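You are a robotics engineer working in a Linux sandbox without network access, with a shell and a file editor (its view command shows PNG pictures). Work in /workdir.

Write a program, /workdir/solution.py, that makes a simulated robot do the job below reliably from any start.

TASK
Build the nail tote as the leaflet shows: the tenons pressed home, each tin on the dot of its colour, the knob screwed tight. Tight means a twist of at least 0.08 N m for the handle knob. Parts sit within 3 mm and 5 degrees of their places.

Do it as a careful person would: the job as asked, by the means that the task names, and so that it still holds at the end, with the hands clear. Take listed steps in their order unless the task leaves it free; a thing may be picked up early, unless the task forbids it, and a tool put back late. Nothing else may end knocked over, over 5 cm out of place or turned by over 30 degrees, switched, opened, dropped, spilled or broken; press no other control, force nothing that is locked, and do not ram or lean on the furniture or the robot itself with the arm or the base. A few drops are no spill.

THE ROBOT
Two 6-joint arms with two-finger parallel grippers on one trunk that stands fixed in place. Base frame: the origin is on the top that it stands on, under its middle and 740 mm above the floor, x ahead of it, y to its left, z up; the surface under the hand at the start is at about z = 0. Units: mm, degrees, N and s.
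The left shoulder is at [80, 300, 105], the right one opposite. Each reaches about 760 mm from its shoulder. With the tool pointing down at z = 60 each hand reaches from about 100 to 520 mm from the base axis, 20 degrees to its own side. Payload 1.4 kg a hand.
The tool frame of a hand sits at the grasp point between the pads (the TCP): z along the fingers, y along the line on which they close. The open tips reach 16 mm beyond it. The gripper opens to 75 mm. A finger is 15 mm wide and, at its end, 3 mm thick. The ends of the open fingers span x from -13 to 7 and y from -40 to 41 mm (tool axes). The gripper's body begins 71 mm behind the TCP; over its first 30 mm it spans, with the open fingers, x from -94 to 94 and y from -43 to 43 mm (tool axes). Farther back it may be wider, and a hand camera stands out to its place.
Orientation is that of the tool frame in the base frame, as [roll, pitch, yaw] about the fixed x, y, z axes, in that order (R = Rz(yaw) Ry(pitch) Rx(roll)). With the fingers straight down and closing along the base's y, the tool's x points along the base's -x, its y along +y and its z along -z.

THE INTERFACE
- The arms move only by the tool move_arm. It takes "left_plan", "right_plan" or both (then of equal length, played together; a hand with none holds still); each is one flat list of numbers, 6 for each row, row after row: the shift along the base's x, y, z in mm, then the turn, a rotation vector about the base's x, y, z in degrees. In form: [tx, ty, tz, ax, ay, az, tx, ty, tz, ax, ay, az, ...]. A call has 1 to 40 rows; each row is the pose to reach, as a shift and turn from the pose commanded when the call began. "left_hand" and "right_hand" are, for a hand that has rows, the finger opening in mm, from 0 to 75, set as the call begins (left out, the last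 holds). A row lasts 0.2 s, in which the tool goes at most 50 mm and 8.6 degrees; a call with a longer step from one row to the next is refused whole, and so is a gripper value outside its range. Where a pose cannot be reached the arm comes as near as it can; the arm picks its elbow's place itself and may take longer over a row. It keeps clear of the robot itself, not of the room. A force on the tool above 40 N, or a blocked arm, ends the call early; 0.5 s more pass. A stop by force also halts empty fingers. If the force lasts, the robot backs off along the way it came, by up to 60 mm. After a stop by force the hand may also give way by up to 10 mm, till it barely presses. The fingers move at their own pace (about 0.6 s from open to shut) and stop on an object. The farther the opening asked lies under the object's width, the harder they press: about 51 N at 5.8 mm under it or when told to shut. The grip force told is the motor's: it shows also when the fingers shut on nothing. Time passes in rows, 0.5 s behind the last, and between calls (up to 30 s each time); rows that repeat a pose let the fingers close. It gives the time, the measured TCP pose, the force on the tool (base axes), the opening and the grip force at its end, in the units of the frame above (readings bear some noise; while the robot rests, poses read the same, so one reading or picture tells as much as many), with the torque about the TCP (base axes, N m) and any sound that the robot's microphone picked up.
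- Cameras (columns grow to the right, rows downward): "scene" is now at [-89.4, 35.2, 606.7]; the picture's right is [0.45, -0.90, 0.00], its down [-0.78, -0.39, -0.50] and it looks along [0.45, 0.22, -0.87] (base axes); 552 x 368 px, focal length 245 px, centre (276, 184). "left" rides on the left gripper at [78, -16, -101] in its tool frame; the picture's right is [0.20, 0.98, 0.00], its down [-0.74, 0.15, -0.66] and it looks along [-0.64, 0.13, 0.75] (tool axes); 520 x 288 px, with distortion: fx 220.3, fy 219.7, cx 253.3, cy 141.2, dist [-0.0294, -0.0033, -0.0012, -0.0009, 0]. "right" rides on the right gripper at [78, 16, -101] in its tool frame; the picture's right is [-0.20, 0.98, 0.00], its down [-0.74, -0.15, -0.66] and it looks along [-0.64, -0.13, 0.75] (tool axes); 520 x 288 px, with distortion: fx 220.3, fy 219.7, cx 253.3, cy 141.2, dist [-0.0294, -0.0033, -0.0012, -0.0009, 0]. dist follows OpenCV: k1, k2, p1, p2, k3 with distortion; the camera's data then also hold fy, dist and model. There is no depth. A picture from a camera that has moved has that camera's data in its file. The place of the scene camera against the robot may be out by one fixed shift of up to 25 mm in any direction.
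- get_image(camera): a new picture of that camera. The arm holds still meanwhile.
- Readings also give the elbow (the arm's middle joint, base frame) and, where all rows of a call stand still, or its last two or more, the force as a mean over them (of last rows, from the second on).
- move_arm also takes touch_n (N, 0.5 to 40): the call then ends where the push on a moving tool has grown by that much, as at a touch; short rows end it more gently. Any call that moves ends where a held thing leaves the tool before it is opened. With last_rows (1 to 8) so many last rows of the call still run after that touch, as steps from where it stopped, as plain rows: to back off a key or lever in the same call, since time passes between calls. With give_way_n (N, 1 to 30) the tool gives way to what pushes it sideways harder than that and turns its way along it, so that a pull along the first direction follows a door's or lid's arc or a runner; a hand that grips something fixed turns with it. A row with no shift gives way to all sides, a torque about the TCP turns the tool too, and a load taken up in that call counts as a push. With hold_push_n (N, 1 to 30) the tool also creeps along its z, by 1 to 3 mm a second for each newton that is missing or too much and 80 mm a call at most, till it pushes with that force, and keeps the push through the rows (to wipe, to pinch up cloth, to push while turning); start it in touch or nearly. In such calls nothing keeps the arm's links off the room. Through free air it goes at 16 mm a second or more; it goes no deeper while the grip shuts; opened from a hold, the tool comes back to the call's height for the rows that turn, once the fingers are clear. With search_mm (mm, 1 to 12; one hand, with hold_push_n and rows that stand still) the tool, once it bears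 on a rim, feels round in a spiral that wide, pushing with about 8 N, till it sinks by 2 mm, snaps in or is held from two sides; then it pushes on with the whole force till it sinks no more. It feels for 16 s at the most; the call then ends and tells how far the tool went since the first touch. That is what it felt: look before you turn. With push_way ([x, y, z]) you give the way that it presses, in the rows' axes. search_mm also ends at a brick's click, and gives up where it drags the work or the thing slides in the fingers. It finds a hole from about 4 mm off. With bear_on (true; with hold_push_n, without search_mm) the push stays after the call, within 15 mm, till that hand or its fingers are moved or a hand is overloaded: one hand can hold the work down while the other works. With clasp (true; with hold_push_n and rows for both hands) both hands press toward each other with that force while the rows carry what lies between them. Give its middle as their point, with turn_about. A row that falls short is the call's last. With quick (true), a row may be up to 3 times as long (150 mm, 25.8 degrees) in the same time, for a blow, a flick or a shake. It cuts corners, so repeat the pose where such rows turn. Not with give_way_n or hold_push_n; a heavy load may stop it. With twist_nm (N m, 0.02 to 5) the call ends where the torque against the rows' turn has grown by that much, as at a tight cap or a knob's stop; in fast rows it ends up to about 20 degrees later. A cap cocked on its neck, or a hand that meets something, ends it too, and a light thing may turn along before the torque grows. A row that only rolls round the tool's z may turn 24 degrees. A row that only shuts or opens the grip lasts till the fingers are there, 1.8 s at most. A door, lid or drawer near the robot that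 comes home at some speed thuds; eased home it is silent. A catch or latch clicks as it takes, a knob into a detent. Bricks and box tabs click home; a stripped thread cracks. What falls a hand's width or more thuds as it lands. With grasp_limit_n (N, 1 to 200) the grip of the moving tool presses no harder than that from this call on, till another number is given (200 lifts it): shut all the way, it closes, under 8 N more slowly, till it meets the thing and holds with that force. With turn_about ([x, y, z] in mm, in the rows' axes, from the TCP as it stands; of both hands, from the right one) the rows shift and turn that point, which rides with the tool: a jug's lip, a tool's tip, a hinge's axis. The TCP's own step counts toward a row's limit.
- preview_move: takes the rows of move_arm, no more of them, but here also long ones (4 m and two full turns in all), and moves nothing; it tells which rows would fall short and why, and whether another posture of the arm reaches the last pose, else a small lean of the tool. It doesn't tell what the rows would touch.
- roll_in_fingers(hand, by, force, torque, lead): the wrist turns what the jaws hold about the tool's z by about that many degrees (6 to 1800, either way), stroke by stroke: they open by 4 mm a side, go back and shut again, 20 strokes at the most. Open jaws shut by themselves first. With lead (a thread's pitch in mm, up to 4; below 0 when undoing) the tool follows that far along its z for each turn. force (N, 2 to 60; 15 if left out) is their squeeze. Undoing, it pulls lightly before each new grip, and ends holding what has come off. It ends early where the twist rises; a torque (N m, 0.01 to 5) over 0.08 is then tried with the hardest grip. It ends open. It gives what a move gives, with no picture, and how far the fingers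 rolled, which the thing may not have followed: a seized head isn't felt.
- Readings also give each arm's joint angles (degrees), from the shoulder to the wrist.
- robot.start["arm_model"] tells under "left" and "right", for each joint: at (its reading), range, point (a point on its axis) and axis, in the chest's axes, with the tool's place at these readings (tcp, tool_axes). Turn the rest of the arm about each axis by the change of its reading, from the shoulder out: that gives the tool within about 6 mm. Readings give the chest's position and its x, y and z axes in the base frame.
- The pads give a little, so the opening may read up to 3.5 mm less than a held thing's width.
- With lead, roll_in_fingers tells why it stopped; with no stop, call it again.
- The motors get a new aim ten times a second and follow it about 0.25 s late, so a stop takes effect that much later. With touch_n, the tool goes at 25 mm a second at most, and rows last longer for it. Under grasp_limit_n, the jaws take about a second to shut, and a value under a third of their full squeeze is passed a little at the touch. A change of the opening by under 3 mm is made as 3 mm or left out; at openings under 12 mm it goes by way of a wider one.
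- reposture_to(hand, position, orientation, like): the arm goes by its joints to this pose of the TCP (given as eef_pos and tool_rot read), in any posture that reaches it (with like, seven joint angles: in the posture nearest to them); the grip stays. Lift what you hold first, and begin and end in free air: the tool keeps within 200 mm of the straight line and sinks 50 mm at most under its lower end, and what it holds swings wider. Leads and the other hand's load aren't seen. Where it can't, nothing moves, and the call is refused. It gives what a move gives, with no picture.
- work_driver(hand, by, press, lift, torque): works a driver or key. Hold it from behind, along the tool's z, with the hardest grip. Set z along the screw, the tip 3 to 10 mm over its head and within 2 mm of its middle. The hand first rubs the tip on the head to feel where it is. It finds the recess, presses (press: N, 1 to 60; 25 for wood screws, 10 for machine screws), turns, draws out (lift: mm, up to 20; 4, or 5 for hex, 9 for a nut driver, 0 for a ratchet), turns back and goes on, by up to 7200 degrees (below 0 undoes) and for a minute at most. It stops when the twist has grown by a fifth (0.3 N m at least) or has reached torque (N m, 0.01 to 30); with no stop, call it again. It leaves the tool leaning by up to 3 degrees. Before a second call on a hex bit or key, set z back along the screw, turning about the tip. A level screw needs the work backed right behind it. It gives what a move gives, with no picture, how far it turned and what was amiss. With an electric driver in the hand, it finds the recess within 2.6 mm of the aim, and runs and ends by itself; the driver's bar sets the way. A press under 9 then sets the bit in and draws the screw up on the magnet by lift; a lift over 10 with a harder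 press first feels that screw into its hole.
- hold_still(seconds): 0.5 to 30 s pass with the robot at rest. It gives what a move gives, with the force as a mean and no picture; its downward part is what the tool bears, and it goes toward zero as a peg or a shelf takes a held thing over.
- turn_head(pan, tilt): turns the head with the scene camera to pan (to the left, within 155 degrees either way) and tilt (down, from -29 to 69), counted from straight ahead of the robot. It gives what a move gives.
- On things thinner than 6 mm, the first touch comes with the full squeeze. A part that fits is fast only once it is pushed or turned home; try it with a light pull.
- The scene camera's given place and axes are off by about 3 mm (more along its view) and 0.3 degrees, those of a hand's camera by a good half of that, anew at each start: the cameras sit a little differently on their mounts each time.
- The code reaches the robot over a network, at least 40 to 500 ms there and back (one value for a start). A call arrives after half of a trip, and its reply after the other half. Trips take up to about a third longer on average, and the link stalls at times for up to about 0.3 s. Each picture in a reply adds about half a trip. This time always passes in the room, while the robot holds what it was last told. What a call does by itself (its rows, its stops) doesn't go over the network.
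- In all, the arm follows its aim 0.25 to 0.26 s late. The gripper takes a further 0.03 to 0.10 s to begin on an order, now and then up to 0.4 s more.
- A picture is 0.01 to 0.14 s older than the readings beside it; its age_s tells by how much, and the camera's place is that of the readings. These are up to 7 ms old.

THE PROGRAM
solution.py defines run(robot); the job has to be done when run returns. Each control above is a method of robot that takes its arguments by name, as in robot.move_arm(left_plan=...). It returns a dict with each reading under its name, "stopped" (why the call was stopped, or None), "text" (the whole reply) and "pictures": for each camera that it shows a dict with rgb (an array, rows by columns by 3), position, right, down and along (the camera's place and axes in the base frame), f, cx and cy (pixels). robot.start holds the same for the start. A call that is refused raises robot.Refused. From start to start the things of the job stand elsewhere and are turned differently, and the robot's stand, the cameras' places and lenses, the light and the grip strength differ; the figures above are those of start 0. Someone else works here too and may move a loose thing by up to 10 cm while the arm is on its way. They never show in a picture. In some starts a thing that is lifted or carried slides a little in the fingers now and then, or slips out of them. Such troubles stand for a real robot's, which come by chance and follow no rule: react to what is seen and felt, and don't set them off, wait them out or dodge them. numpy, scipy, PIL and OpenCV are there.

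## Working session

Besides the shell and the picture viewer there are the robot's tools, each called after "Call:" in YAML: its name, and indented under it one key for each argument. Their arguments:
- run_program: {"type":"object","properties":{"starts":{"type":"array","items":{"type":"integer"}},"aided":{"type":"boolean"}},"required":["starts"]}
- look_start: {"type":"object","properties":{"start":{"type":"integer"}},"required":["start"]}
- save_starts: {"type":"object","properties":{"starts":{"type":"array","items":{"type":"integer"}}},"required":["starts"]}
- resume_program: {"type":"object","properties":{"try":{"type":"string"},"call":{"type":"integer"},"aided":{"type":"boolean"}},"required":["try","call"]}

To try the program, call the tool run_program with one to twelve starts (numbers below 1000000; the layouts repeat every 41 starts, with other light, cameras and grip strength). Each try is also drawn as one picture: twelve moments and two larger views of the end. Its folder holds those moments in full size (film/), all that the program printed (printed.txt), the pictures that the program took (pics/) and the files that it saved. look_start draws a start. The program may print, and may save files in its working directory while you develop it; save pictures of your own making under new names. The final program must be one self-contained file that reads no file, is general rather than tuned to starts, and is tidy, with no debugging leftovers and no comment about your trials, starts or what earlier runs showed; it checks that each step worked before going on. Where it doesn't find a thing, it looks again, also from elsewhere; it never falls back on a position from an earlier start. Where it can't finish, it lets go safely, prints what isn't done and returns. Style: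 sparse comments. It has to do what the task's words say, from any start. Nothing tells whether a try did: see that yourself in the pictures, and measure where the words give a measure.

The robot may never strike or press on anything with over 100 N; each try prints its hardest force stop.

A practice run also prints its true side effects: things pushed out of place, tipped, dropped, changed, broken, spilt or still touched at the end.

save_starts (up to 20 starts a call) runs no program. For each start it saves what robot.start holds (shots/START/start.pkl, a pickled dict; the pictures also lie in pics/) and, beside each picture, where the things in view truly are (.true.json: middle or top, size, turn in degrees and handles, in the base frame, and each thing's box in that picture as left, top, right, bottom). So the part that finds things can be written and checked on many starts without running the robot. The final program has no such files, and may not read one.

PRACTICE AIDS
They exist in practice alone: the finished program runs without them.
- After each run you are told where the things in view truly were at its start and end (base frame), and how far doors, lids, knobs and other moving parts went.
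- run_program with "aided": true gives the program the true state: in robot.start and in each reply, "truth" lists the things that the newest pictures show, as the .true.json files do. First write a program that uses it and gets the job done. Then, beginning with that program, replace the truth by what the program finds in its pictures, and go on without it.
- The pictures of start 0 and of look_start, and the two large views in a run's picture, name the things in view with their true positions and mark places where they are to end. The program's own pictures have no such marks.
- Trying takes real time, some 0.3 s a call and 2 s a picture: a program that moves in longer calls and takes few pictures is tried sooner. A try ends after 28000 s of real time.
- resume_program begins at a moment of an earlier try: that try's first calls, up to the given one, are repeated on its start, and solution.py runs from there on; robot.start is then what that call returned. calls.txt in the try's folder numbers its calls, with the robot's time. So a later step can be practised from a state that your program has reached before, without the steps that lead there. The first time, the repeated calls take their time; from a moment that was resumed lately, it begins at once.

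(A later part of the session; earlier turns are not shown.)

Call:
run_program:
  starts: [44,45,47,48,52,54,55,56,57,61,66,43]
  aided: true

```text
start 44: the program ran to its end; ended at 1340 s after 770 calls; force stops 0; side effects: none; picture: runs/054_start44/film.png
truly, at the start (base frame, mm): tote floor middle [260.0, 70.0, 7.0], turned -90.0 degrees; long divider middle [385.0, 40.0, 24.0], turned -90.0 degrees; tote side middle [425.0, 40.0, 24.0], turned -90.0 degrees; tote side middle [465.0, 40.0, 24.0], turned -90.0 degrees; red nail tin middle [400.0, -234.0, 29.0], turned 117.0 degrees; yellow nail tin middle [264.0, -120.0, 29.0], turned 79.0 degrees; blue nail tin middle [329.0, -109.0, 29.0], turned -79.0 degrees; white nail tin middle [126.0, -45.0, 29.0], turned -54.0 degrees; black nail tin middle [329.0, -195.0, 29.0], turned 174.0 degrees; orange nail tin middle [171.0, -226.0, 29.0], turned -164.0 degrees; handle rod middle [409.0, 290.0, 22.0], turned 0.0 degrees; cross divider middle [260.0, 247.0, 30.0], turned -90.0 degrees; cross divider middle [260.0, 289.0, 30.0], turned -90.0 degrees; tote end middle [260.0, 331.0, 87.0], turned -90.0 degrees; tote end middle [260.0, 373.0, 87.0], turned -90.0 degrees; handle knob middle [134.0, 156.0, 11.0], turned -103.0 degrees
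truly, at the end (base frame, mm): tote floor middle [262.0, 74.0, 7.0], turned -92.0 degrees; long divider middle [262.0, 74.0, 34.0], turned -92.0 degrees; tote side middle [320.0, 72.0, 34.0], turned -92.0 degrees; tote side middle [204.0, 76.0, 34.0], turned -92.0 degrees; red nail tin middle [236.0, 139.0, 43.0], turned 160.0 degrees; yellow nail tin middle [233.0, 75.0, 43.0], turned 125.0 degrees; blue nail tin middle [231.0, 13.0, 43.0], turned -126.0 degrees; white nail tin middle [293.0, 135.0, 43.0], turned 4.0 degrees; black nail tin middle [291.0, 74.0, 43.0], turned -158.0 degrees; orange nail tin middle [289.0, 11.0, 43.0], turned 147.0 degrees; handle rod middle [262.0, 75.0, 143.0], turned 178.0 degrees; cross divider middle [263.0, 105.0, 28.0], turned -92.0 degrees; cross divider middle [261.0, 43.0, 28.0], turned -92.0 degrees; tote end middle [258.0, -22.0, 85.0], turned -92.0 degrees; tote end middle [265.0, 170.0, 85.0], turned -92.0 degrees; handle knob middle [258.0, -39.0, 143.0], turned -2.0 degrees
>> DONE 1325.7
>> verdict lon 0.0 sid 0.3 sid 0.3 red 1.5 yel 0.1 blu 0.5 whi 0.5 bla 1.1 ora 0.7 rod 1.4 cro 0.2 cro 0.2 end 0.3 end 0.7 kno 1.4

start 45: the program ran to its end; ended at 1446 s after 921 calls; force stops 0; side effects: none; picture: runs/054_start45/film.png
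truly, at the start (base frame, mm): tote floor middle [213.0, 55.0, 7.0], turned -17.0 degrees; long divider middle [435.0, 40.0, 24.0], turned -90.0 degrees; tote side middle [475.0, 40.0, 24.0], turned -90.0 degrees; tote side middle [515.0, 40.0, 24.0], turned -90.0 degrees; red nail tin middle [384.0, 156.0, 29.0], turned 2.0 degrees; yellow nail tin middle [404.0, -141.0, 29.0], turned -38.0 degrees; blue nail tin middle [537.0, -195.0, 29.0], turned -147.0 degrees; white nail tin middle [231.0, -214.0, 29.0], turned -125.0 degrees; black nail tin middle [441.0, -213.0, 29.0], turned -58.0 degrees; orange nail tin middle [306.0, -213.0, 29.0], turned -165.0 degrees; handle rod middle [459.0, 290.0, 22.0], turned 0.0 degrees; cross divider middle [310.0, 247.0, 30.0], turned -90.0 degrees; cross divider middle [310.0, 289.0, 30.0], turned -90.0 degrees; tote end middle [310.0, 331.0, 87.0], turned -90.0 degrees; tote end middle [310.0, 373.0, 87.0], turned -90.0 degrees; handle knob middle [233.0, -95.0, 11.0], turned 145.0 degrees
truly, at the end (base frame, mm): tote floor middle [248.0, 69.0, 7.0], turned -93.0 degrees; long divider middle [248.0, 69.0, 34.0], turned -93.0 degrees; tote side middle [306.0, 65.0, 34.0], turned -93.0 degrees; tote side middle [190.0, 72.0, 34.0], turned -93.0 degrees; red nail tin middle [223.0, 132.0, 43.0], turned -9.0 degrees; yellow nail tin middle [220.0, 71.0, 43.0], turned 6.0 degrees; blue nail tin middle [216.0, 7.0, 43.0], turned -151.0 degrees; white nail tin middle [281.0, 129.0, 43.0], turned 1.0 degrees; black nail tin middle [278.0, 66.0, 43.0], turned -37.0 degrees; orange nail tin middle [274.0, 5.0, 43.0], turned 129.0 degrees; handle rod middle [248.0, 69.0, 144.0], turned 177.0 degrees; cross divider middle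 [250.0, 100.0, 28.0], turned -93.0 degrees; cross divider middle [246.0, 38.0, 28.0], turned -94.0 degrees; tote end middle [243.0, -27.0, 85.0], turned -93.0 degrees; tote end middle [254.0, 165.0, 85.0], turned -93.0 degrees; handle knob middle [243.0, -44.0, 144.0], turned 177.0 degrees
>> DONE 1433.9
>> verdict lon 0.0 sid 0.5 sid 0.5 red 1.1 yel 1.0 blu 1.4 whi 0.7 bla 1.6 ora 0.8 rod 0.2 cro 0.2 cro 0.2 end 0.7 end 0.4 kno 2.0

start 47: the program ran to its end; ended at 1614 s after 957 calls; force stops 0; side effects: none; picture: runs/054_start47/film.png
truly, at the start (base frame, mm): tote floor middle [324.0, 159.0, 7.0], turned -91.0 degrees; long divider middle [435.0, 140.0, 24.0], turned -90.0 degrees; tote side middle [475.0, 140.0, 24.0], turned -90.0 degrees; tote side middle [515.0, 140.0, 24.0], turned -90.0 degrees; red nail tin middle [250.0, -69.0, 29.0], turned -103.0 degrees; yellow nail tin middle [115.0, 12.0, 29.0], turned 138.0 degrees; blue nail tin middle [139.0, -145.0, 29.0], turned -64.0 degrees; white nail tin middle [37.0, 127.0, 29.0], turned -107.0 degrees; black nail tin middle [376.0, -67.0, 29.0], turned 180.0 degrees; orange nail tin middle [577.0, -92.0, 29.0], turned -95.0 degrees; handle rod middle [459.0, 390.0, 22.0], turned 0.0 degrees; cross divider middle [310.0, 347.0, 30.0], turned -90.0 degrees; cross divider middle [310.0, 389.0, 30.0], turned -90.0 degrees; tote end middle [310.0, 431.0, 87.0], turned -90.0 degrees; tote end middle [310.0, 473.0, 87.0], turned -90.0 degrees; handle knob middle [398.0, -127.0, 11.0], turned 86.0 degrees
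truly, at the end (base frame, mm): tote floor middle [253.0, 78.0, 7.0], turned -91.0 degrees; long divider middle [253.0, 79.0, 34.0], turned -91.0 degrees; tote side middle [311.0, 78.0, 34.0], turned -91.0 degrees; tote side middle [195.0, 80.0, 34.0], turned -91.0 degrees; red nail tin middle [225.0, 143.0, 43.0], turned -89.0 degrees; yellow nail tin middle [223.0, 79.0, 43.0], turned 141.0 degrees; blue nail tin middle [223.0, 15.0, 43.0], turned -35.0 degrees; white nail tin middle [284.0, 140.0, 43.0], turned -108.0 degrees; black nail tin middle [281.0, 79.0, 43.0], turned -167.0 degrees; orange nail tin middle [280.0, 15.0, 43.0], turned -103.0 degrees; handle rod middle [253.0, 79.0, 143.0], turned 179.0 degrees; cross divider middle [253.0, 109.0, 28.0], turned -91.0 degrees; cross divider middle [252.0, 47.0, 28.0], turned -91.0 degrees; tote end middle [251.0, -18.0, 85.0], turned -91.0 degrees; tote end middle [254.0, 174.0, 85.0], turned -91.0 degrees; handle knob middle [252.0, -35.0, 143.0], turned -1.0 degrees
  TROUBLE the orange is not where it was 114 [('set_tin', 2082), ('pla
>> LOST orange None t 601.8 [574.9 -97.5  -0.   -0.   -0.   -0. ]
>> found orange [ 657.8 -118.5   29.5] tilt 1 t 687 [ 5.2  1.5 -0.5] 0
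>> DONE 1601.3
>> verdict lon 1.0 sid 0.8 sid 1.2 red 2.1 yel 1.2 blu 0.9 whi 1.2 bla 1.7 ora 1.2 rod 1.4 cro 0.4 cro 0.6 end 0.8 end 0.3 kno 1.5

start 48: the program ran to its end; ended at 1556 s after 965 calls; force stops 0; side effects: none; picture: runs/054_start48/film.png
truly, at the start (base frame, mm): tote floor middle [257.0, 167.0, 7.0], turned -112.0 degrees; long divider middle [435.0, 140.0, 24.0], turned -90.0 degrees; tote side middle [475.0, 140.0, 24.0], turned -90.0 degrees; tote side middle [515.0, 140.0, 24.0], turned -90.0 degrees; red nail tin middle [403.0, -86.0, 29.0], turned 139.0 degrees; yellow nail tin middle [290.0, -99.0, 29.0], turned 53.0 degrees; blue nail tin middle [533.0, -122.0, 29.0], turned 138.0 degrees; white nail tin middle [378.0, -15.0, 29.0], turned -71.0 degrees; black nail tin middle [280.0, -181.0, 29.0], turned -35.0 degrees; orange nail tin middle [64.0, 97.0, 29.0], turned 101.0 degrees; handle rod middle [459.0, 390.0, 22.0], turned 0.0 degrees; cross divider middle [310.0, 347.0, 30.0], turned -90.0 degrees; cross divider middle [310.0, 389.0, 30.0], turned -90.0 degrees; tote end middle [310.0, 431.0, 87.0], turned -90.0 degrees; tote end middle [310.0, 473.0, 87.0], turned -90.0 degrees; handle knob middle [186.0, -11.0, 11.0], turned -20.0 degrees
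truly, at the end (base frame, mm): tote floor middle [260.0, 172.0, 7.0], turned -127.0 degrees; long divider middle [260.0, 172.0, 34.0], turned -127.0 degrees; tote side middle [307.0, 137.0, 34.0], turned -127.0 degrees; tote side middle [214.0, 207.0, 34.0], turned -127.0 degrees; red nail tin middle [280.0, -213.0, 29.0], turned 109.0 degrees; yellow nail tin middle [290.0, -99.0, 29.0], turned 53.0 degrees; blue nail tin middle [533.0, -122.0, 29.0], turned 138.0 degrees; white nail tin middle [318.0, 200.0, 43.0], turned 20.0 degrees; black nail tin middle [309.0, 22.0, 20.0], turned 33.0 degrees; orange nail tin middle [275.0, -10.0, 29.0], turned 48.0 degrees; handle rod middle [459.0, 390.0, 22.0], turned 0.0 degrees; cross divider middle [279.0, 196.0, 28.0], turned -127.0 degrees; cross divider middle [242.0, 147.0, 28.0], turned -127.0 degrees; tote end middle [203.0, 95.0, 85.0], turned -127.0 degrees; tote end middle [318.0, 248.0, 85.0], turned -127.0 degrees; handle knob middle [175.0, -160.0, 11.0], turned -35.0 degrees
  TROUBLE the red tin is held up 129 [('set_tin', 2082), ('place_tin',
  TROUBLE the red tin is held up 137 [('set_tin', 2082), ('place_tin',
  TROUBLE the red tin is held up 145 [('set_tin', 2082), ('place_tin',
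  TROUBLE the red tin is held up 153 [('set_tin', 2082), ('place_tin',
  TROUBLE the red tin is held up 163 [('set_tin', 2082), ('place_tin',
  TROUBLE the red tin is held up 171 [('set_tin', 2082), ('place_tin',
  TROUBLE the red tin is held up 179 [('set_tin', 2082), ('place_tin',
  TROUBLE the red tin is held up 189 [('set_tin', 2082), ('place_tin',
  TROUBLE the red tin is held up 197 [('set_tin', 2082), ('place_tin',
  TROUBLE the red tin is held up 205 [('set_tin', 2082), ('place_tin',
  TROUBLE the red tin is held up 213 [('set_tin', 2082), ('place_tin',
  TROUBLE the red tin is held up 221 [('set_tin', 2082), ('place_tin',
>> verdict lon 0.0 sid 38.1 sid 38.4 red 449.8 yel 277.0 blu 379.0 whi 46.7 bla 153.8 ora 122.1 rod 319.3 cro 21.0 cro 19.7 end 62.5 end 63.7 kno 270.
CRASH Trouble('the red tin is held up') [('attempt', 2641), ('set_tin', 2082), ('place_tin', 2097), ('lower_tin', 2128)]

start 52: the program ran to its end; ended at 1418 s after 565 calls; force stops 0; side effects: none; picture: runs/054_start52/film.png
truly, at the start (base frame, mm): tote floor middle [231.0, 85.0, 7.0], turned 162.0 degrees; long divider middle [435.0, 40.0, 24.0], turned -90.0 degrees; tote side middle [475.0, 40.0, 24.0], turned -90.0 degrees; tote side middle [515.0, 40.0, 24.0], turned -90.0 degrees; red nail tin middle [165.0, -297.0, 29.0], turned -9.0 degrees; yellow nail tin middle [285.0, -174.0, 29.0], turned 75.0 degrees; blue nail tin middle [508.0, -272.0, 29.0], turned -4.0 degrees; white nail tin middle [133.0, -94.0, 29.0], turned 163.0 degrees; black nail tin middle [323.0, -322.0, 29.0], turned -169.0 degrees; orange nail tin middle [454.0, -184.0, 29.0], turned -98.0 degrees; handle rod middle [459.0, 290.0, 22.0], turned 0.0 degrees; cross divider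 middle [310.0, 247.0, 30.0], turned -90.0 degrees; cross divider middle [310.0, 289.0, 30.0], turned -90.0 degrees; tote end middle [310.0, 331.0, 87.0], turned -90.0 degrees; tote end middle [310.0, 373.0, 87.0], turned -90.0 degrees; handle knob middle [207.0, -66.0, 11.0], turned -53.0 degrees
truly, at the end (base frame, mm): tote floor middle [257.0, 81.0, 7.0], turned -88.0 degrees; long divider middle [258.0, 81.0, 34.0], turned -87.0 degrees; tote side middle [316.0, 83.0, 34.0], turned -88.0 degrees; tote side middle [199.0, 78.0, 34.0], turned -87.0 degrees; red nail tin middle [131.0, -351.0, 29.0], turned 0.0 degrees; yellow nail tin middle [285.0, -174.0, 29.0], turned 75.0 degrees; blue nail tin middle [508.0, -272.0, 29.0], turned -4.0 degrees; white nail tin middle [285.0, 144.0, 43.0], turned -180.0 degrees; black nail tin middle [287.0, 82.0, 43.0], turned -122.0 degrees; orange nail tin middle [288.0, 19.0, 43.0], turned 117.0 degrees; handle rod middle [459.0, 290.0, 22.0], turned 0.0 degrees; cross divider middle [256.0, 112.0, 28.0], turned -88.0 degrees; cross divider middle [259.0, 50.0, 28.0], turned -88.0 degrees; tote end middle [261.0, -15.0, 85.0], turned -88.0 degrees; tote end middle [253.0, 176.0, 85.0], turned 92.0 degrees; handle knob middle [184.0, -177.0, 11.0], turned -38.0 degrees
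 was 138 [('set_tin', 2082), ('place_
>> LOST red None t 809.6 [ 156.7 -301.8   -0.    -0.1   -0.    -0. ]
>> found red [ 123.7 -355.9   29. ] tilt 0 t 885 [7.3 4.9 0. ] 0
  TROUBLE the right arm cannot stand there 144 [('set_tin', 2082), ('p
  TROUBLE the red is not where it was 145 [('set_tin', 2082), ('place_
>> LOST red None t 884.7 [ 123.7 -355.9   -0.    -0.     0.    -0.1]
>> found red [ 123.6 -356.4   29. ] tilt 0 t 950 [7.4 5.4 0. ] 0
  TROUBLE the red is not where it was 151 [('set_tin', 2082), ('place_
>> LOST red None t 949.9 [ 123.6 -356.4   -0.    -0.     0.    -0.1]
>> found red [ 123.9 -356.4   29. ] tilt 0 t 1011 [7.1 5.4 0. ] 0
  TROUBLE the red is not where it was 157 [('set_tin', 2082), ('place_
>> LOST red None t 1011.0 [ 123.9 -356.4   -0.    -0.     0.    -0.1]
>> found red [ 123.6 -356.6   29. ] tilt 0 t 1072 [7.4 5.6 0. ] 0
  TROUBLE the red is not where it was 163 [('set_tin', 2082), ('place_
>> LOST red None t 1071.6 [ 123.6 -356.6   -0.    -0.     0.    -0. ]
>> found red [ 124.  -356.7   29. ] tilt 0 t 1134 [7.  5.7 0. ] 0
  TROUBLE the red is not where it was 169 [('set_tin', 2082), ('place_
>> LOST red None t 1133.6 [ 124.  -356.7   -0.    -0.     0.    -0. ]
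>> found red [ 124.1 -356.6   29. ] tilt 0 t 1196 [6.9 5.6 0. ] 0
  TROUBLE the red is not where it was 175 [('set_tin', 2082), ('place_
>> LOST red None t 1196.0 [ 124.1 -356.6   -0.    -0.     0.    -0.1]
>> found red [ 123.9 -357.2   29. ] tilt 0 t 1263 [7.1 6.2 0. ] 0
  TROUBLE the red is not where it was 181 [('set_tin', 2082), ('place_
>> LOST red None t 1263.3 [ 123.9 -357.2   -0.    -0.     0.    -0.1]
>> found red [ 123.7 -356.8   29. ] tilt 0 t 1311 [7.3 5.8 0. ] 0
  TROUBLE the red is not where it was 187 [('set_tin', 2082), ('place_
>> LOST red None t 1311.0 [ 123.7 -356.9   -0.    -0.    -0.    -0. ]
>> found red [ 124.1 -357.3   29. ] tilt 0 t 1366 [6.9 6.3 0. ] 0
  TROUBLE the red is not where it was 193 [('set_tin', 2082), ('place_
>> LOST red None t 1366.3 [ 124.1 -357.3   -0.    -0.     0.    -0. ]
>> found red [ 123.8 -357.1   29. ] tilt 0 t 1418 [7.2 6.1 0. ] 0
  TROUBLE the red is not where it was 199 [('set_tin', 2082), ('place_
>> LOST red None t 1417.7 [ 123.7 -357.1   -0.    -0.     0.    -0.1]
>> verdict lon 1.0 sid 1.0 sid 0.9 red 502.6 yel 260.6 blu 401.4 whi 1.3 bla 1.0 ora 0.6 rod 315.2 cro 0.1 cro 0.9 end 0.5 end 1.1 kno 210.7
CRASH Lost('the red is not where it was') [('set_tin', 2082), ('place_tin', 2095), ('pick', 1940), ('take', 1898)]

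start 54: the program ran to its end; ended at 1676 s after 1228 calls; force stops 0; side effects: none; picture: runs/054_start54/film.png
truly, at the start (base frame, mm): tote floor middle [220.0, 87.0, 7.0], turned 147.0 degrees; long divider middle [435.0, 40.0, 24.0], turned -90.0 degrees; tote side middle [475.0, 40.0, 24.0], turned -90.0 degrees; tote side middle [515.0, 40.0, 24.0], turned -90.0 degrees; red nail tin middle [466.0, -166.0, 29.0], turned -66.0 degrees; yellow nail tin middle [189.0, -277.0, 29.0], turned -87.0 degrees; blue nail tin middle [260.0, -268.0, 29.0], turned 75.0 degrees; white nail tin middle [488.0, -273.0, 29.0], turned 89.0 degrees; black nail tin middle [374.0, -230.0, 29.0], turned 36.0 degrees; orange nail tin middle [272.0, -185.0, 29.0], turned -176.0 degrees; handle rod middle [459.0, 290.0, 22.0], turned 0.0 degrees; cross divider middle [310.0, 247.0, 30.0], turned -90.0 degrees; cross divider middle [310.0, 289.0, 30.0], turned -90.0 degrees; tote end middle [310.0, 331.0, 87.0], turned -90.0 degrees; tote end middle [310.0, 373.0, 87.0], turned -90.0 degrees; handle knob middle [129.0, -113.0, 11.0], turned 157.0 degrees
truly, at the end (base frame, mm): tote floor middle [248.0, 58.0, 7.0], turned -90.0 degrees; long divider middle [435.0, 40.0, 24.0], turned -90.0 degrees; tote side middle [475.0, 40.0, 24.0], turned -90.0 degrees; tote side middle [515.0, 40.0, 24.0], turned -90.0 degrees; red nail tin middle [466.0, -166.0, 29.0], turned -66.0 degrees; yellow nail tin middle [189.0, -277.0, 29.0], turned -87.0 degrees; blue nail tin middle [260.0, -268.0, 29.0], turned 75.0 degrees; white nail tin middle [488.0, -273.0, 29.0], turned 89.0 degrees; black nail tin middle [374.0, -230.0, 29.0], turned 36.0 degrees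; orange nail tin middle [272.0, -185.0, 29.0], turned -176.0 degrees; handle rod middle [459.0, 290.0, 22.0], turned 0.0 degrees; cross divider middle [97.0, 43.0, 26.0], turned -165.0 degrees; cross divider middle [310.0, 289.0, 30.0], turned -90.0 degrees; tote end middle [310.0, 331.0, 87.0], turned -90.0 degrees; tote end middle [310.0, 373.0, 87.0], turned -90.0 degrees; handle knob middle [129.0, -113.0, 11.0], turned 157.0 degrees
  TROUBLE the cross 1 does not go in 44 [('fit_panel', 2194), ('insert
  TROUBLE the cross 1 does not go in 61 [('fit_panel', 2194), ('insert
  TROUBLE the cross 1 does not go in 78 [('fit_panel', 2194), ('insert
  TROUBLE the cross 1 does not go in 95 [('fit_panel', 2194), ('insert
  TROUBLE the cross 1 does not go in 112 [('fit_panel', 2194), ('inser
  TROUBLE the cross 1 does not go in 129 [('fit_panel', 2194), ('inser
  TROUBLE the cross 1 does not go in 146 [('fit_panel', 2194), ('inser
  TROUBLE the cross 1 does not go in 163 [('fit_panel', 2194), ('inser
  TROUBLE the cross 1 does not go in 180 [('fit_panel', 2194), ('inser
  TROUBLE the cross 1 does not go in 197 [('fit_panel', 2194), ('inser
  TROUBLE the cross 1 does not go in 214 [('fit_panel', 2194), ('inser
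  TROUBLE the cross 1 does not go in 231 [('fit_panel', 2194), ('inser
>> verdict lon 188.1 sid 170.2 sid 209.9 red 378.4 yel 336.8 blu 267.2 whi 446.3 bla 304.0 ora 180.9 rod 336.4 cro 151.7 cro 209.3 end 187.4 end 227.5
CRASH Trouble('the cross 1 does not go in') [('run', 2828), ('attempt', 2641), ('fit_panel', 2194), ('insert_panel', 2225)]

start 55: the program ran to its end; ended at 1559 s after 903 calls; force stops 0; side effects: none; picture: runs/054_start55/film.png
truly, at the start (base frame, mm): tote floor middle [260.0, 211.0, 7.0], turned 6.0 degrees; long divider middle [435.0, 140.0, 24.0], turned -90.0 degrees; tote side middle [475.0, 140.0, 24.0], turned -90.0 degrees; tote side middle [515.0, 140.0, 24.0], turned -90.0 degrees; red nail tin middle [75.0, 108.0, 29.0], turned -23.0 degrees; yellow nail tin middle [284.0, -37.0, 29.0], turned 132.0 degrees; blue nail tin middle [427.0, -101.0, 29.0], turned -148.0 degrees; white nail tin middle [318.0, -111.0, 29.0], turned 77.0 degrees; black nail tin middle [415.0, 7.0, 29.0], turned 19.0 degrees; orange nail tin middle [169.0, -103.0, 29.0], turned 179.0 degrees; handle rod middle [459.0, 390.0, 22.0], turned 0.0 degrees; cross divider middle [310.0, 347.0, 30.0], turned -90.0 degrees; cross divider middle [310.0, 389.0, 30.0], turned -90.0 degrees; tote end middle [310.0, 431.0, 87.0], turned -90.0 degrees; tote end middle [310.0, 473.0, 87.0], turned -90.0 degrees; handle knob middle [315.0, -185.0, 11.0], turned 47.0 degrees
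truly, at the end (base frame, mm): tote floor middle [264.0, 69.0, 7.0], turned -92.0 degrees; long divider middle [264.0, 69.0, 34.0], turned -92.0 degrees; tote side middle [323.0, 68.0, 34.0], turned -92.0 degrees; tote side middle [206.0, 71.0, 34.0], turned -92.0 degrees; red nail tin middle [238.0, 134.0, 43.0], turned -66.0 degrees; yellow nail tin middle [235.0, 70.0, 43.0], turned -165.0 degrees; blue nail tin middle [234.0, 8.0, 43.0], turned -149.0 degrees; white nail tin middle [296.0, 131.0, 43.0], turned 164.0 degrees; black nail tin middle [293.0, 69.0, 43.0], turned 15.0 degrees; orange nail tin middle [292.0, 6.0, 43.0], turned 134.0 degrees; handle rod middle [265.0, 70.0, 143.0], turned 179.0 degrees; cross divider middle [265.0, 100.0, 28.0], turned -91.0 degrees; cross divider middle [264.0, 38.0, 28.0], turned -91.0 degrees; tote end middle [262.0, -27.0, 85.0], turned -92.0 degrees; tote end middle [267.0, 165.0, 85.0], turned -92.0 degrees; handle knob middle [262.0, -44.0, 143.0], turned 179.0 degrees
  TROUBLE the left arm fell short 115 [('set_tin', 2082), ('place_tin'
>> DONE 1545.2
>> verdict lon 0.0 sid 1.2 sid 0.3 red 2.1 yel 0.2 blu 1.0 whi 1.3 bla 0.9 ora 0.9 rod 1.7 cro 0.1 cro 0.9 end 0.7 end 0.2 kno 1.9

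start 56: the simulator could not run this start; take another

start 57: the program ran to its end; ended at 1256 s after 795 calls; force stops 0; side effects: none; picture: runs/054_start57/film.png
truly, at the start (base frame, mm): tote floor middle [307.0, 186.0, 7.0], turned -98.0 degrees; long divider middle [435.0, 140.0, 24.0], turned -90.0 degrees; tote side middle [475.0, 140.0, 24.0], turned -90.0 degrees; tote side middle [515.0, 140.0, 24.0], turned -90.0 degrees; red nail tin middle [487.0, -111.0, 29.0], turned -176.0 degrees; yellow nail tin middle [116.0, 120.0, 29.0], turned -34.0 degrees; blue nail tin middle [152.0, 44.0, 29.0], turned 162.0 degrees; white nail tin middle [366.0, 6.0, 29.0], turned 166.0 degrees; black nail tin middle [305.0, -61.0, 29.0], turned -91.0 degrees; orange nail tin middle [188.0, -79.0, 29.0], turned -27.0 degrees; handle rod middle [459.0, 390.0, 22.0], turned 0.0 degrees; cross divider middle [310.0, 347.0, 30.0], turned -90.0 degrees; cross divider middle [310.0, 389.0, 30.0], turned -90.0 degrees; tote end middle [310.0, 431.0, 87.0], turned -90.0 degrees; tote end middle [310.0, 473.0, 87.0], turned -90.0 degrees; handle knob middle [140.0, -162.0, 11.0], turned 52.0 degrees
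truly, at the end (base frame, mm): tote floor middle [277.0, 94.0, 7.0], turned -90.0 degrees; long divider middle [277.0, 94.0, 34.0], turned -90.0 degrees; tote side middle [335.0, 94.0, 34.0], turned -90.0 degrees; tote side middle [219.0, 94.0, 34.0], turned -90.0 degrees; red nail tin middle [246.0, 156.0, 43.0], turned -143.0 degrees; yellow nail tin middle [248.0, 94.0, 43.0], turned 26.0 degrees; blue nail tin middle [249.0, 30.0, 43.0], turned 178.0 degrees; white nail tin middle [307.0, 156.0, 43.0], turned -90.0 degrees; black nail tin middle [305.0, 93.0, 43.0], turned -152.0 degrees; orange nail tin middle [307.0, 32.0, 43.0], turned -73.0 degrees; handle rod middle [277.0, 95.0, 143.0], turned 0.0 degrees; cross divider middle [277.0, 125.0, 28.0], turned -90.0 degrees; cross divider middle [277.0, 63.0, 28.0], turned -90.0 degrees; tote end middle [277.0, -2.0, 85.0], turned -90.0 degrees; tote end middle [276.0, 190.0, 85.0], turned -90.0 degrees; handle knob middle [278.0, -19.0, 143.0], turned -180.0 degrees
>> DONE 1243.5
>> verdict lon 0.0 sid 0.2 sid 0.2 red 1.8 yel 0.1 blu 1.6 whi 1.4 bla 1.5 ora 0.9 rod 1.5 cro 0.1 cro 0.1 end 0.4 end 0.7 kno 1.5

start 61: the program ran to its end; ended at 1684 s after 1111 calls; force stops 0; side effects: none; picture: runs/054_start61/film.png
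truly, at the start (base frame, mm): tote floor middle [262.0, 134.0, 7.0], turned -94.0 degrees; long divider middle [385.0, 90.0, 24.0], turned -90.0 degrees; tote side middle [425.0, 90.0, 24.0], turned -90.0 degrees; tote side middle [465.0, 90.0, 24.0], turned -90.0 degrees; red nail tin middle [194.0, -40.0, 29.0], turned -111.0 degrees; yellow nail tin middle [591.0, -152.0, 29.0], turned 14.0 degrees; blue nail tin middle [317.0, -49.0, 29.0], turned 176.0 degrees; white nail tin middle [413.0, -151.0, 29.0], turned 137.0 degrees; black nail tin middle [55.0, 111.0, 29.0], turned 6.0 degrees; orange nail tin middle [4.0, -119.0, 29.0], turned 71.0 degrees; handle rod middle [409.0, 340.0, 22.0], turned 0.0 degrees; cross divider middle [260.0, 297.0, 30.0], turned -90.0 degrees; cross divider middle [260.0, 339.0, 30.0], turned -90.0 degrees; tote end middle [260.0, 381.0, 87.0], turned -90.0 degrees; tote end middle [260.0, 423.0, 87.0], turned -90.0 degrees; handle knob middle [215.0, -217.0, 11.0], turned -105.0 degrees
truly, at the end (base frame, mm): tote floor middle [258.0, 71.0, 7.0], turned -93.0 degrees; long divider middle [258.0, 71.0, 34.0], turned -93.0 degrees; tote side middle [316.0, 68.0, 34.0], turned -93.0 degrees; tote side middle [200.0, 75.0, 34.0], turned -93.0 degrees; red nail tin middle [234.0, 136.0, 43.0], turned -113.0 degrees; yellow nail tin middle [228.0, 74.0, 43.0], turned 45.0 degrees; blue nail tin middle [227.0, 9.0, 43.0], turned -156.0 degrees; white nail tin middle [290.0, 132.0, 43.0], turned -146.0 degrees; black nail tin middle [287.0, 70.0, 43.0], turned 48.0 degrees; orange nail tin middle [284.0, 7.0, 43.0], turned 83.0 degrees; handle rod middle [258.0, 72.0, 143.0], turned -3.0 degrees; cross divider middle [260.0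, 102.0, 28.0], turned -93.0 degrees; cross divider middle [256.0, 40.0, 28.0], turned -93.0 degrees; tote end middle [253.0, -25.0, 85.0], turned -93.0 degrees; tote end middle [264.0, 167.0, 85.0], turned -93.0 degrees; handle knob middle [252.0, -42.0, 143.0], turned 177.0 degrees
  TROUBLE the white is not where it was 101 [('set_tin', 2082), ('plac
>> LOST white None t 532.6 [ 405.9 -150.3   -0.    -0.    -0.     0. ]
>> found white [ 345.6 -140.3   29. ] tilt 0 t 624 [ 7.4  0.3 -0. ] 0
  TROUBLE the rod does not go through its hole 235 [('fit_rod', 2431),
>> DONE 1670.3
>> verdict lon 0.0 sid 0.4 sid 0.6 red 1.6 yel 1.7 blu 2.0 whi 0.7 bla 0.7 ora 0.7 rod 1.4 cro 0.2 cro 0.2 end 0.6 end 0.4 kno 1.4

start 66: the program ran to its end; ended at 1197 s after 827 calls; force stops 0; side effects: none; picture: runs/054_start66/film.png
truly, at the start (base frame, mm): tote floor middle [310.0, 270.0, 7.0], turned -90.0 degrees; long divider middle [435.0, 240.0, 24.0], turned -90.0 degrees; tote side middle [475.0, 240.0, 24.0], turned -90.0 degrees; tote side middle [515.0, 240.0, 24.0], turned -90.0 degrees; red nail tin middle [466.0, 75.0, 29.0], turned -117.0 degrees; yellow nail tin middle [160.0, 348.0, 29.0], turned -38.0 degrees; blue nail tin middle [272.0, 68.0, 29.0], turned -162.0 degrees; white nail tin middle [359.0, 75.0, 29.0], turned -41.0 degrees; black nail tin middle [351.0, -89.0, 29.0], turned 75.0 degrees; orange nail tin middle [142.0, 153.0, 29.0], turned -140.0 degrees; handle rod middle [459.0, 490.0, 22.0], turned 0.0 degrees; cross divider middle [310.0, 447.0, 30.0], turned -90.0 degrees; cross divider middle [310.0, 489.0, 30.0], turned -90.0 degrees; tote end middle [310.0, 531.0, 87.0], turned -90.0 degrees; tote end middle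 [308.0, 573.0, 87.0], turned -90.0 degrees; handle knob middle [38.0, 172.0, 11.0], turned 54.0 degrees
truly, at the end (base frame, mm): tote floor middle [270.0, 85.0, 7.0], turned -90.0 degrees; long divider middle [270.0, 85.0, 34.0], turned -90.0 degrees; tote side middle [327.0, 85.0, 34.0], turned -90.0 degrees; tote side middle [212.0, 85.0, 34.0], turned -90.0 degrees; red nail tin middle [242.0, 148.0, 43.0], turned -102.0 degrees; yellow nail tin middle [241.0, 86.0, 43.0], turned -112.0 degrees; blue nail tin middle [240.0, 22.0, 43.0], turned -174.0 degrees; white nail tin middle [299.0, 147.0, 43.0], turned 33.0 degrees; black nail tin middle [298.0, 84.0, 43.0], turned 88.0 degrees; orange nail tin middle [299.0, 23.0, 43.0], turned -160.0 degrees; handle rod middle [269.0, 85.0, 143.0], turned 0.0 degrees; cross divider middle [270.0, 116.0, 28.0], turned -90.0 degrees; cross divider middle [270.0, 54.0, 28.0], turned -90.0 degrees; tote end middle [269.0, -11.0, 85.0], turned -90.0 degrees; tote end middle [270.0, 181.0, 85.0], turned -90.0 degrees; handle knob middle [38.0, 172.0, 11.0], turned 54.0 degrees
  TROUBLE the white is not where it was 24 [('set_floor', 2062), ('mov
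>> LOST white None t 55.1 [352.2  64.5  -0.   -0.   -0.    0. ]
>> found white [398.    4.5  29. ] tilt 0 t 116 [ 7.  11.5 -0. ] 0
  TROUBLE the right arm would meet the robot 56 [('fit_panel', 2196), 
  TROUBLE the right arm would meet the robot 220 [('fit_knob', 2459), 
  TROUBLE the right arm would meet the robot 220 [('recover', 2611), (
  TROUBLE the right arm would meet the robot 220 [('recover', 2611), (
  TROUBLE the right arm would meet the robot 220 [('recover', 2611), (
  TROUBLE the right arm would meet the robot 220 [('recover', 2611), (
  TROUBLE the right arm would meet the robot 220 [('recover', 2611), (
  TROUBLE the right arm would meet the robot 220 [('recover', 2611), (
  TROUBLE the right arm would meet the robot 220 [('recover', 2611), (
  TROUBLE the right arm would meet the robot 220 [('recover', 2611), (
  TROUBLE the right arm fell short 223 [('fit_knob', 2459), ('start_kn
  TROUBLE the right arm would meet the robot 223 [('recover', 2611), (
  TROUBLE the right arm would meet the robot 223 [('recover', 2611), (
>> verdict lon 0.0 sid 1.1 sid 0.6 red 0.4 yel 0.7 blu 0.9 whi 0.6 bla 1.2 ora 1.0 rod 1.4 cro 0.3 cro 0.3 end 0.0 end 0.9 kno 333.7
CRASH Blocked('the right arm would meet the robot') [('follow', 1110), ('send', 2772), ('send', 1020), ('vet', 1061)]

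start 43: the program ran to its end; ended at 1749 s after 1026 calls; force stops 0; side effects: none; picture: runs/054_start43/film.png
truly, at the start (base frame, mm): tote floor middle [207.0, 190.0, 7.0], turned -88.0 degrees; long divider middle [335.0, 140.0, 24.0], turned -90.0 degrees; tote side middle [375.0, 140.0, 24.0], turned -90.0 degrees; tote side middle [415.0, 140.0, 24.0], turned -90.0 degrees; red nail tin middle [87.0, 1.0, 29.0], turned -127.0 degrees; yellow nail tin middle [280.0, 9.0, 29.0], turned 114.0 degrees; blue nail tin middle [196.0, -186.0, 29.0], turned -138.0 degrees; white nail tin middle [200.0, -28.0, 29.0], turned 61.0 degrees; black nail tin middle [398.0, -127.0, 29.0], turned -50.0 degrees; orange nail tin middle [320.0, -151.0, 29.0], turned -135.0 degrees; handle rod middle [359.0, 390.0, 22.0], turned 0.0 degrees; cross divider middle [210.0, 347.0, 30.0], turned -90.0 degrees; cross divider middle [210.0, 389.0, 30.0], turned -90.0 degrees; tote end middle [210.0, 431.0, 87.0], turned -90.0 degrees; tote end middle [210.0, 473.0, 87.0], turned -90.0 degrees; handle knob middle [206.0, 34.0, 11.0], turned -82.0 degrees
truly, at the end (base frame, mm): tote floor middle [236.0, 76.0, 7.0], turned -91.0 degrees; long divider middle [236.0, 76.0, 34.0], turned -90.0 degrees; tote side middle [294.0, 75.0, 34.0], turned -91.0 degrees; tote side middle [178.0, 77.0, 34.0], turned -91.0 degrees; red nail tin middle [207.0, 139.0, 43.0], turned 126.0 degrees; yellow nail tin middle [206.0, 76.0, 43.0], turned 86.0 degrees; blue nail tin middle [207.0, 15.0, 43.0], turned -124.0 degrees; white nail tin middle [266.0, 139.0, 43.0], turned 116.0 degrees; black nail tin middle [265.0, 76.0, 43.0], turned -33.0 degrees; orange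 nail tin middle [263.0, 13.0, 43.0], turned 147.0 degrees; handle rod middle [236.0, 77.0, 144.0], turned 0.0 degrees; cross divider middle [236.0, 107.0, 28.0], turned -90.0 degrees; cross divider middle [235.0, 45.0, 28.0], turned -91.0 degrees; tote end middle [235.0, -20.0, 85.0], turned -91.0 degrees; tote end middle [237.0, 172.0, 85.0], turned -91.0 degrees; handle knob middle [235.0, -37.0, 144.0], turned 180.0 degrees
  TROUBLE the knob is not where it was 32 [('set_floor', 2062), ('move
>> LOST knob None t 124.4 [202.7  42.2  -0.   -0.   -0.    0. ]
>> found knob [157.3 -30.9  10.7] tilt 0 t 180 [ 3.7 -8.1  0.3] 0
>> DONE 1734.5
>> verdict lon 0.0 sid 0.3 sid 0.3 red 0.8 yel 1.1 blu 1.4 whi 0.9 bla 0.4 ora 1.2 rod 1.1 cro 0.4 cro 0.6 end 0.2 end 0.3 kno 1.1
```

```bash
cd /workdir; ls runs | tail -5; ls runs/054 | head -40; wc -l dev/src/*
```

```text
054_start54
054_start55
054_start57
054_start61
054_start66
   199 dev/src/a_geom.py
   173 dev/src/b_shapes.py
   124 dev/src/c_vision.py
   251 dev/src/d_world.py
   159 dev/src/e_room.py
   297 dev/src/f_rig.py
   324 dev/src/g_find.py
   506 dev/src/h_hands.py
   295 dev/src/i_job.py
   223 dev/src/j_handle.py
   131 dev/src/k_run.py
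  2682 totalls: cannot access 'runs/054': No such file or directory
```

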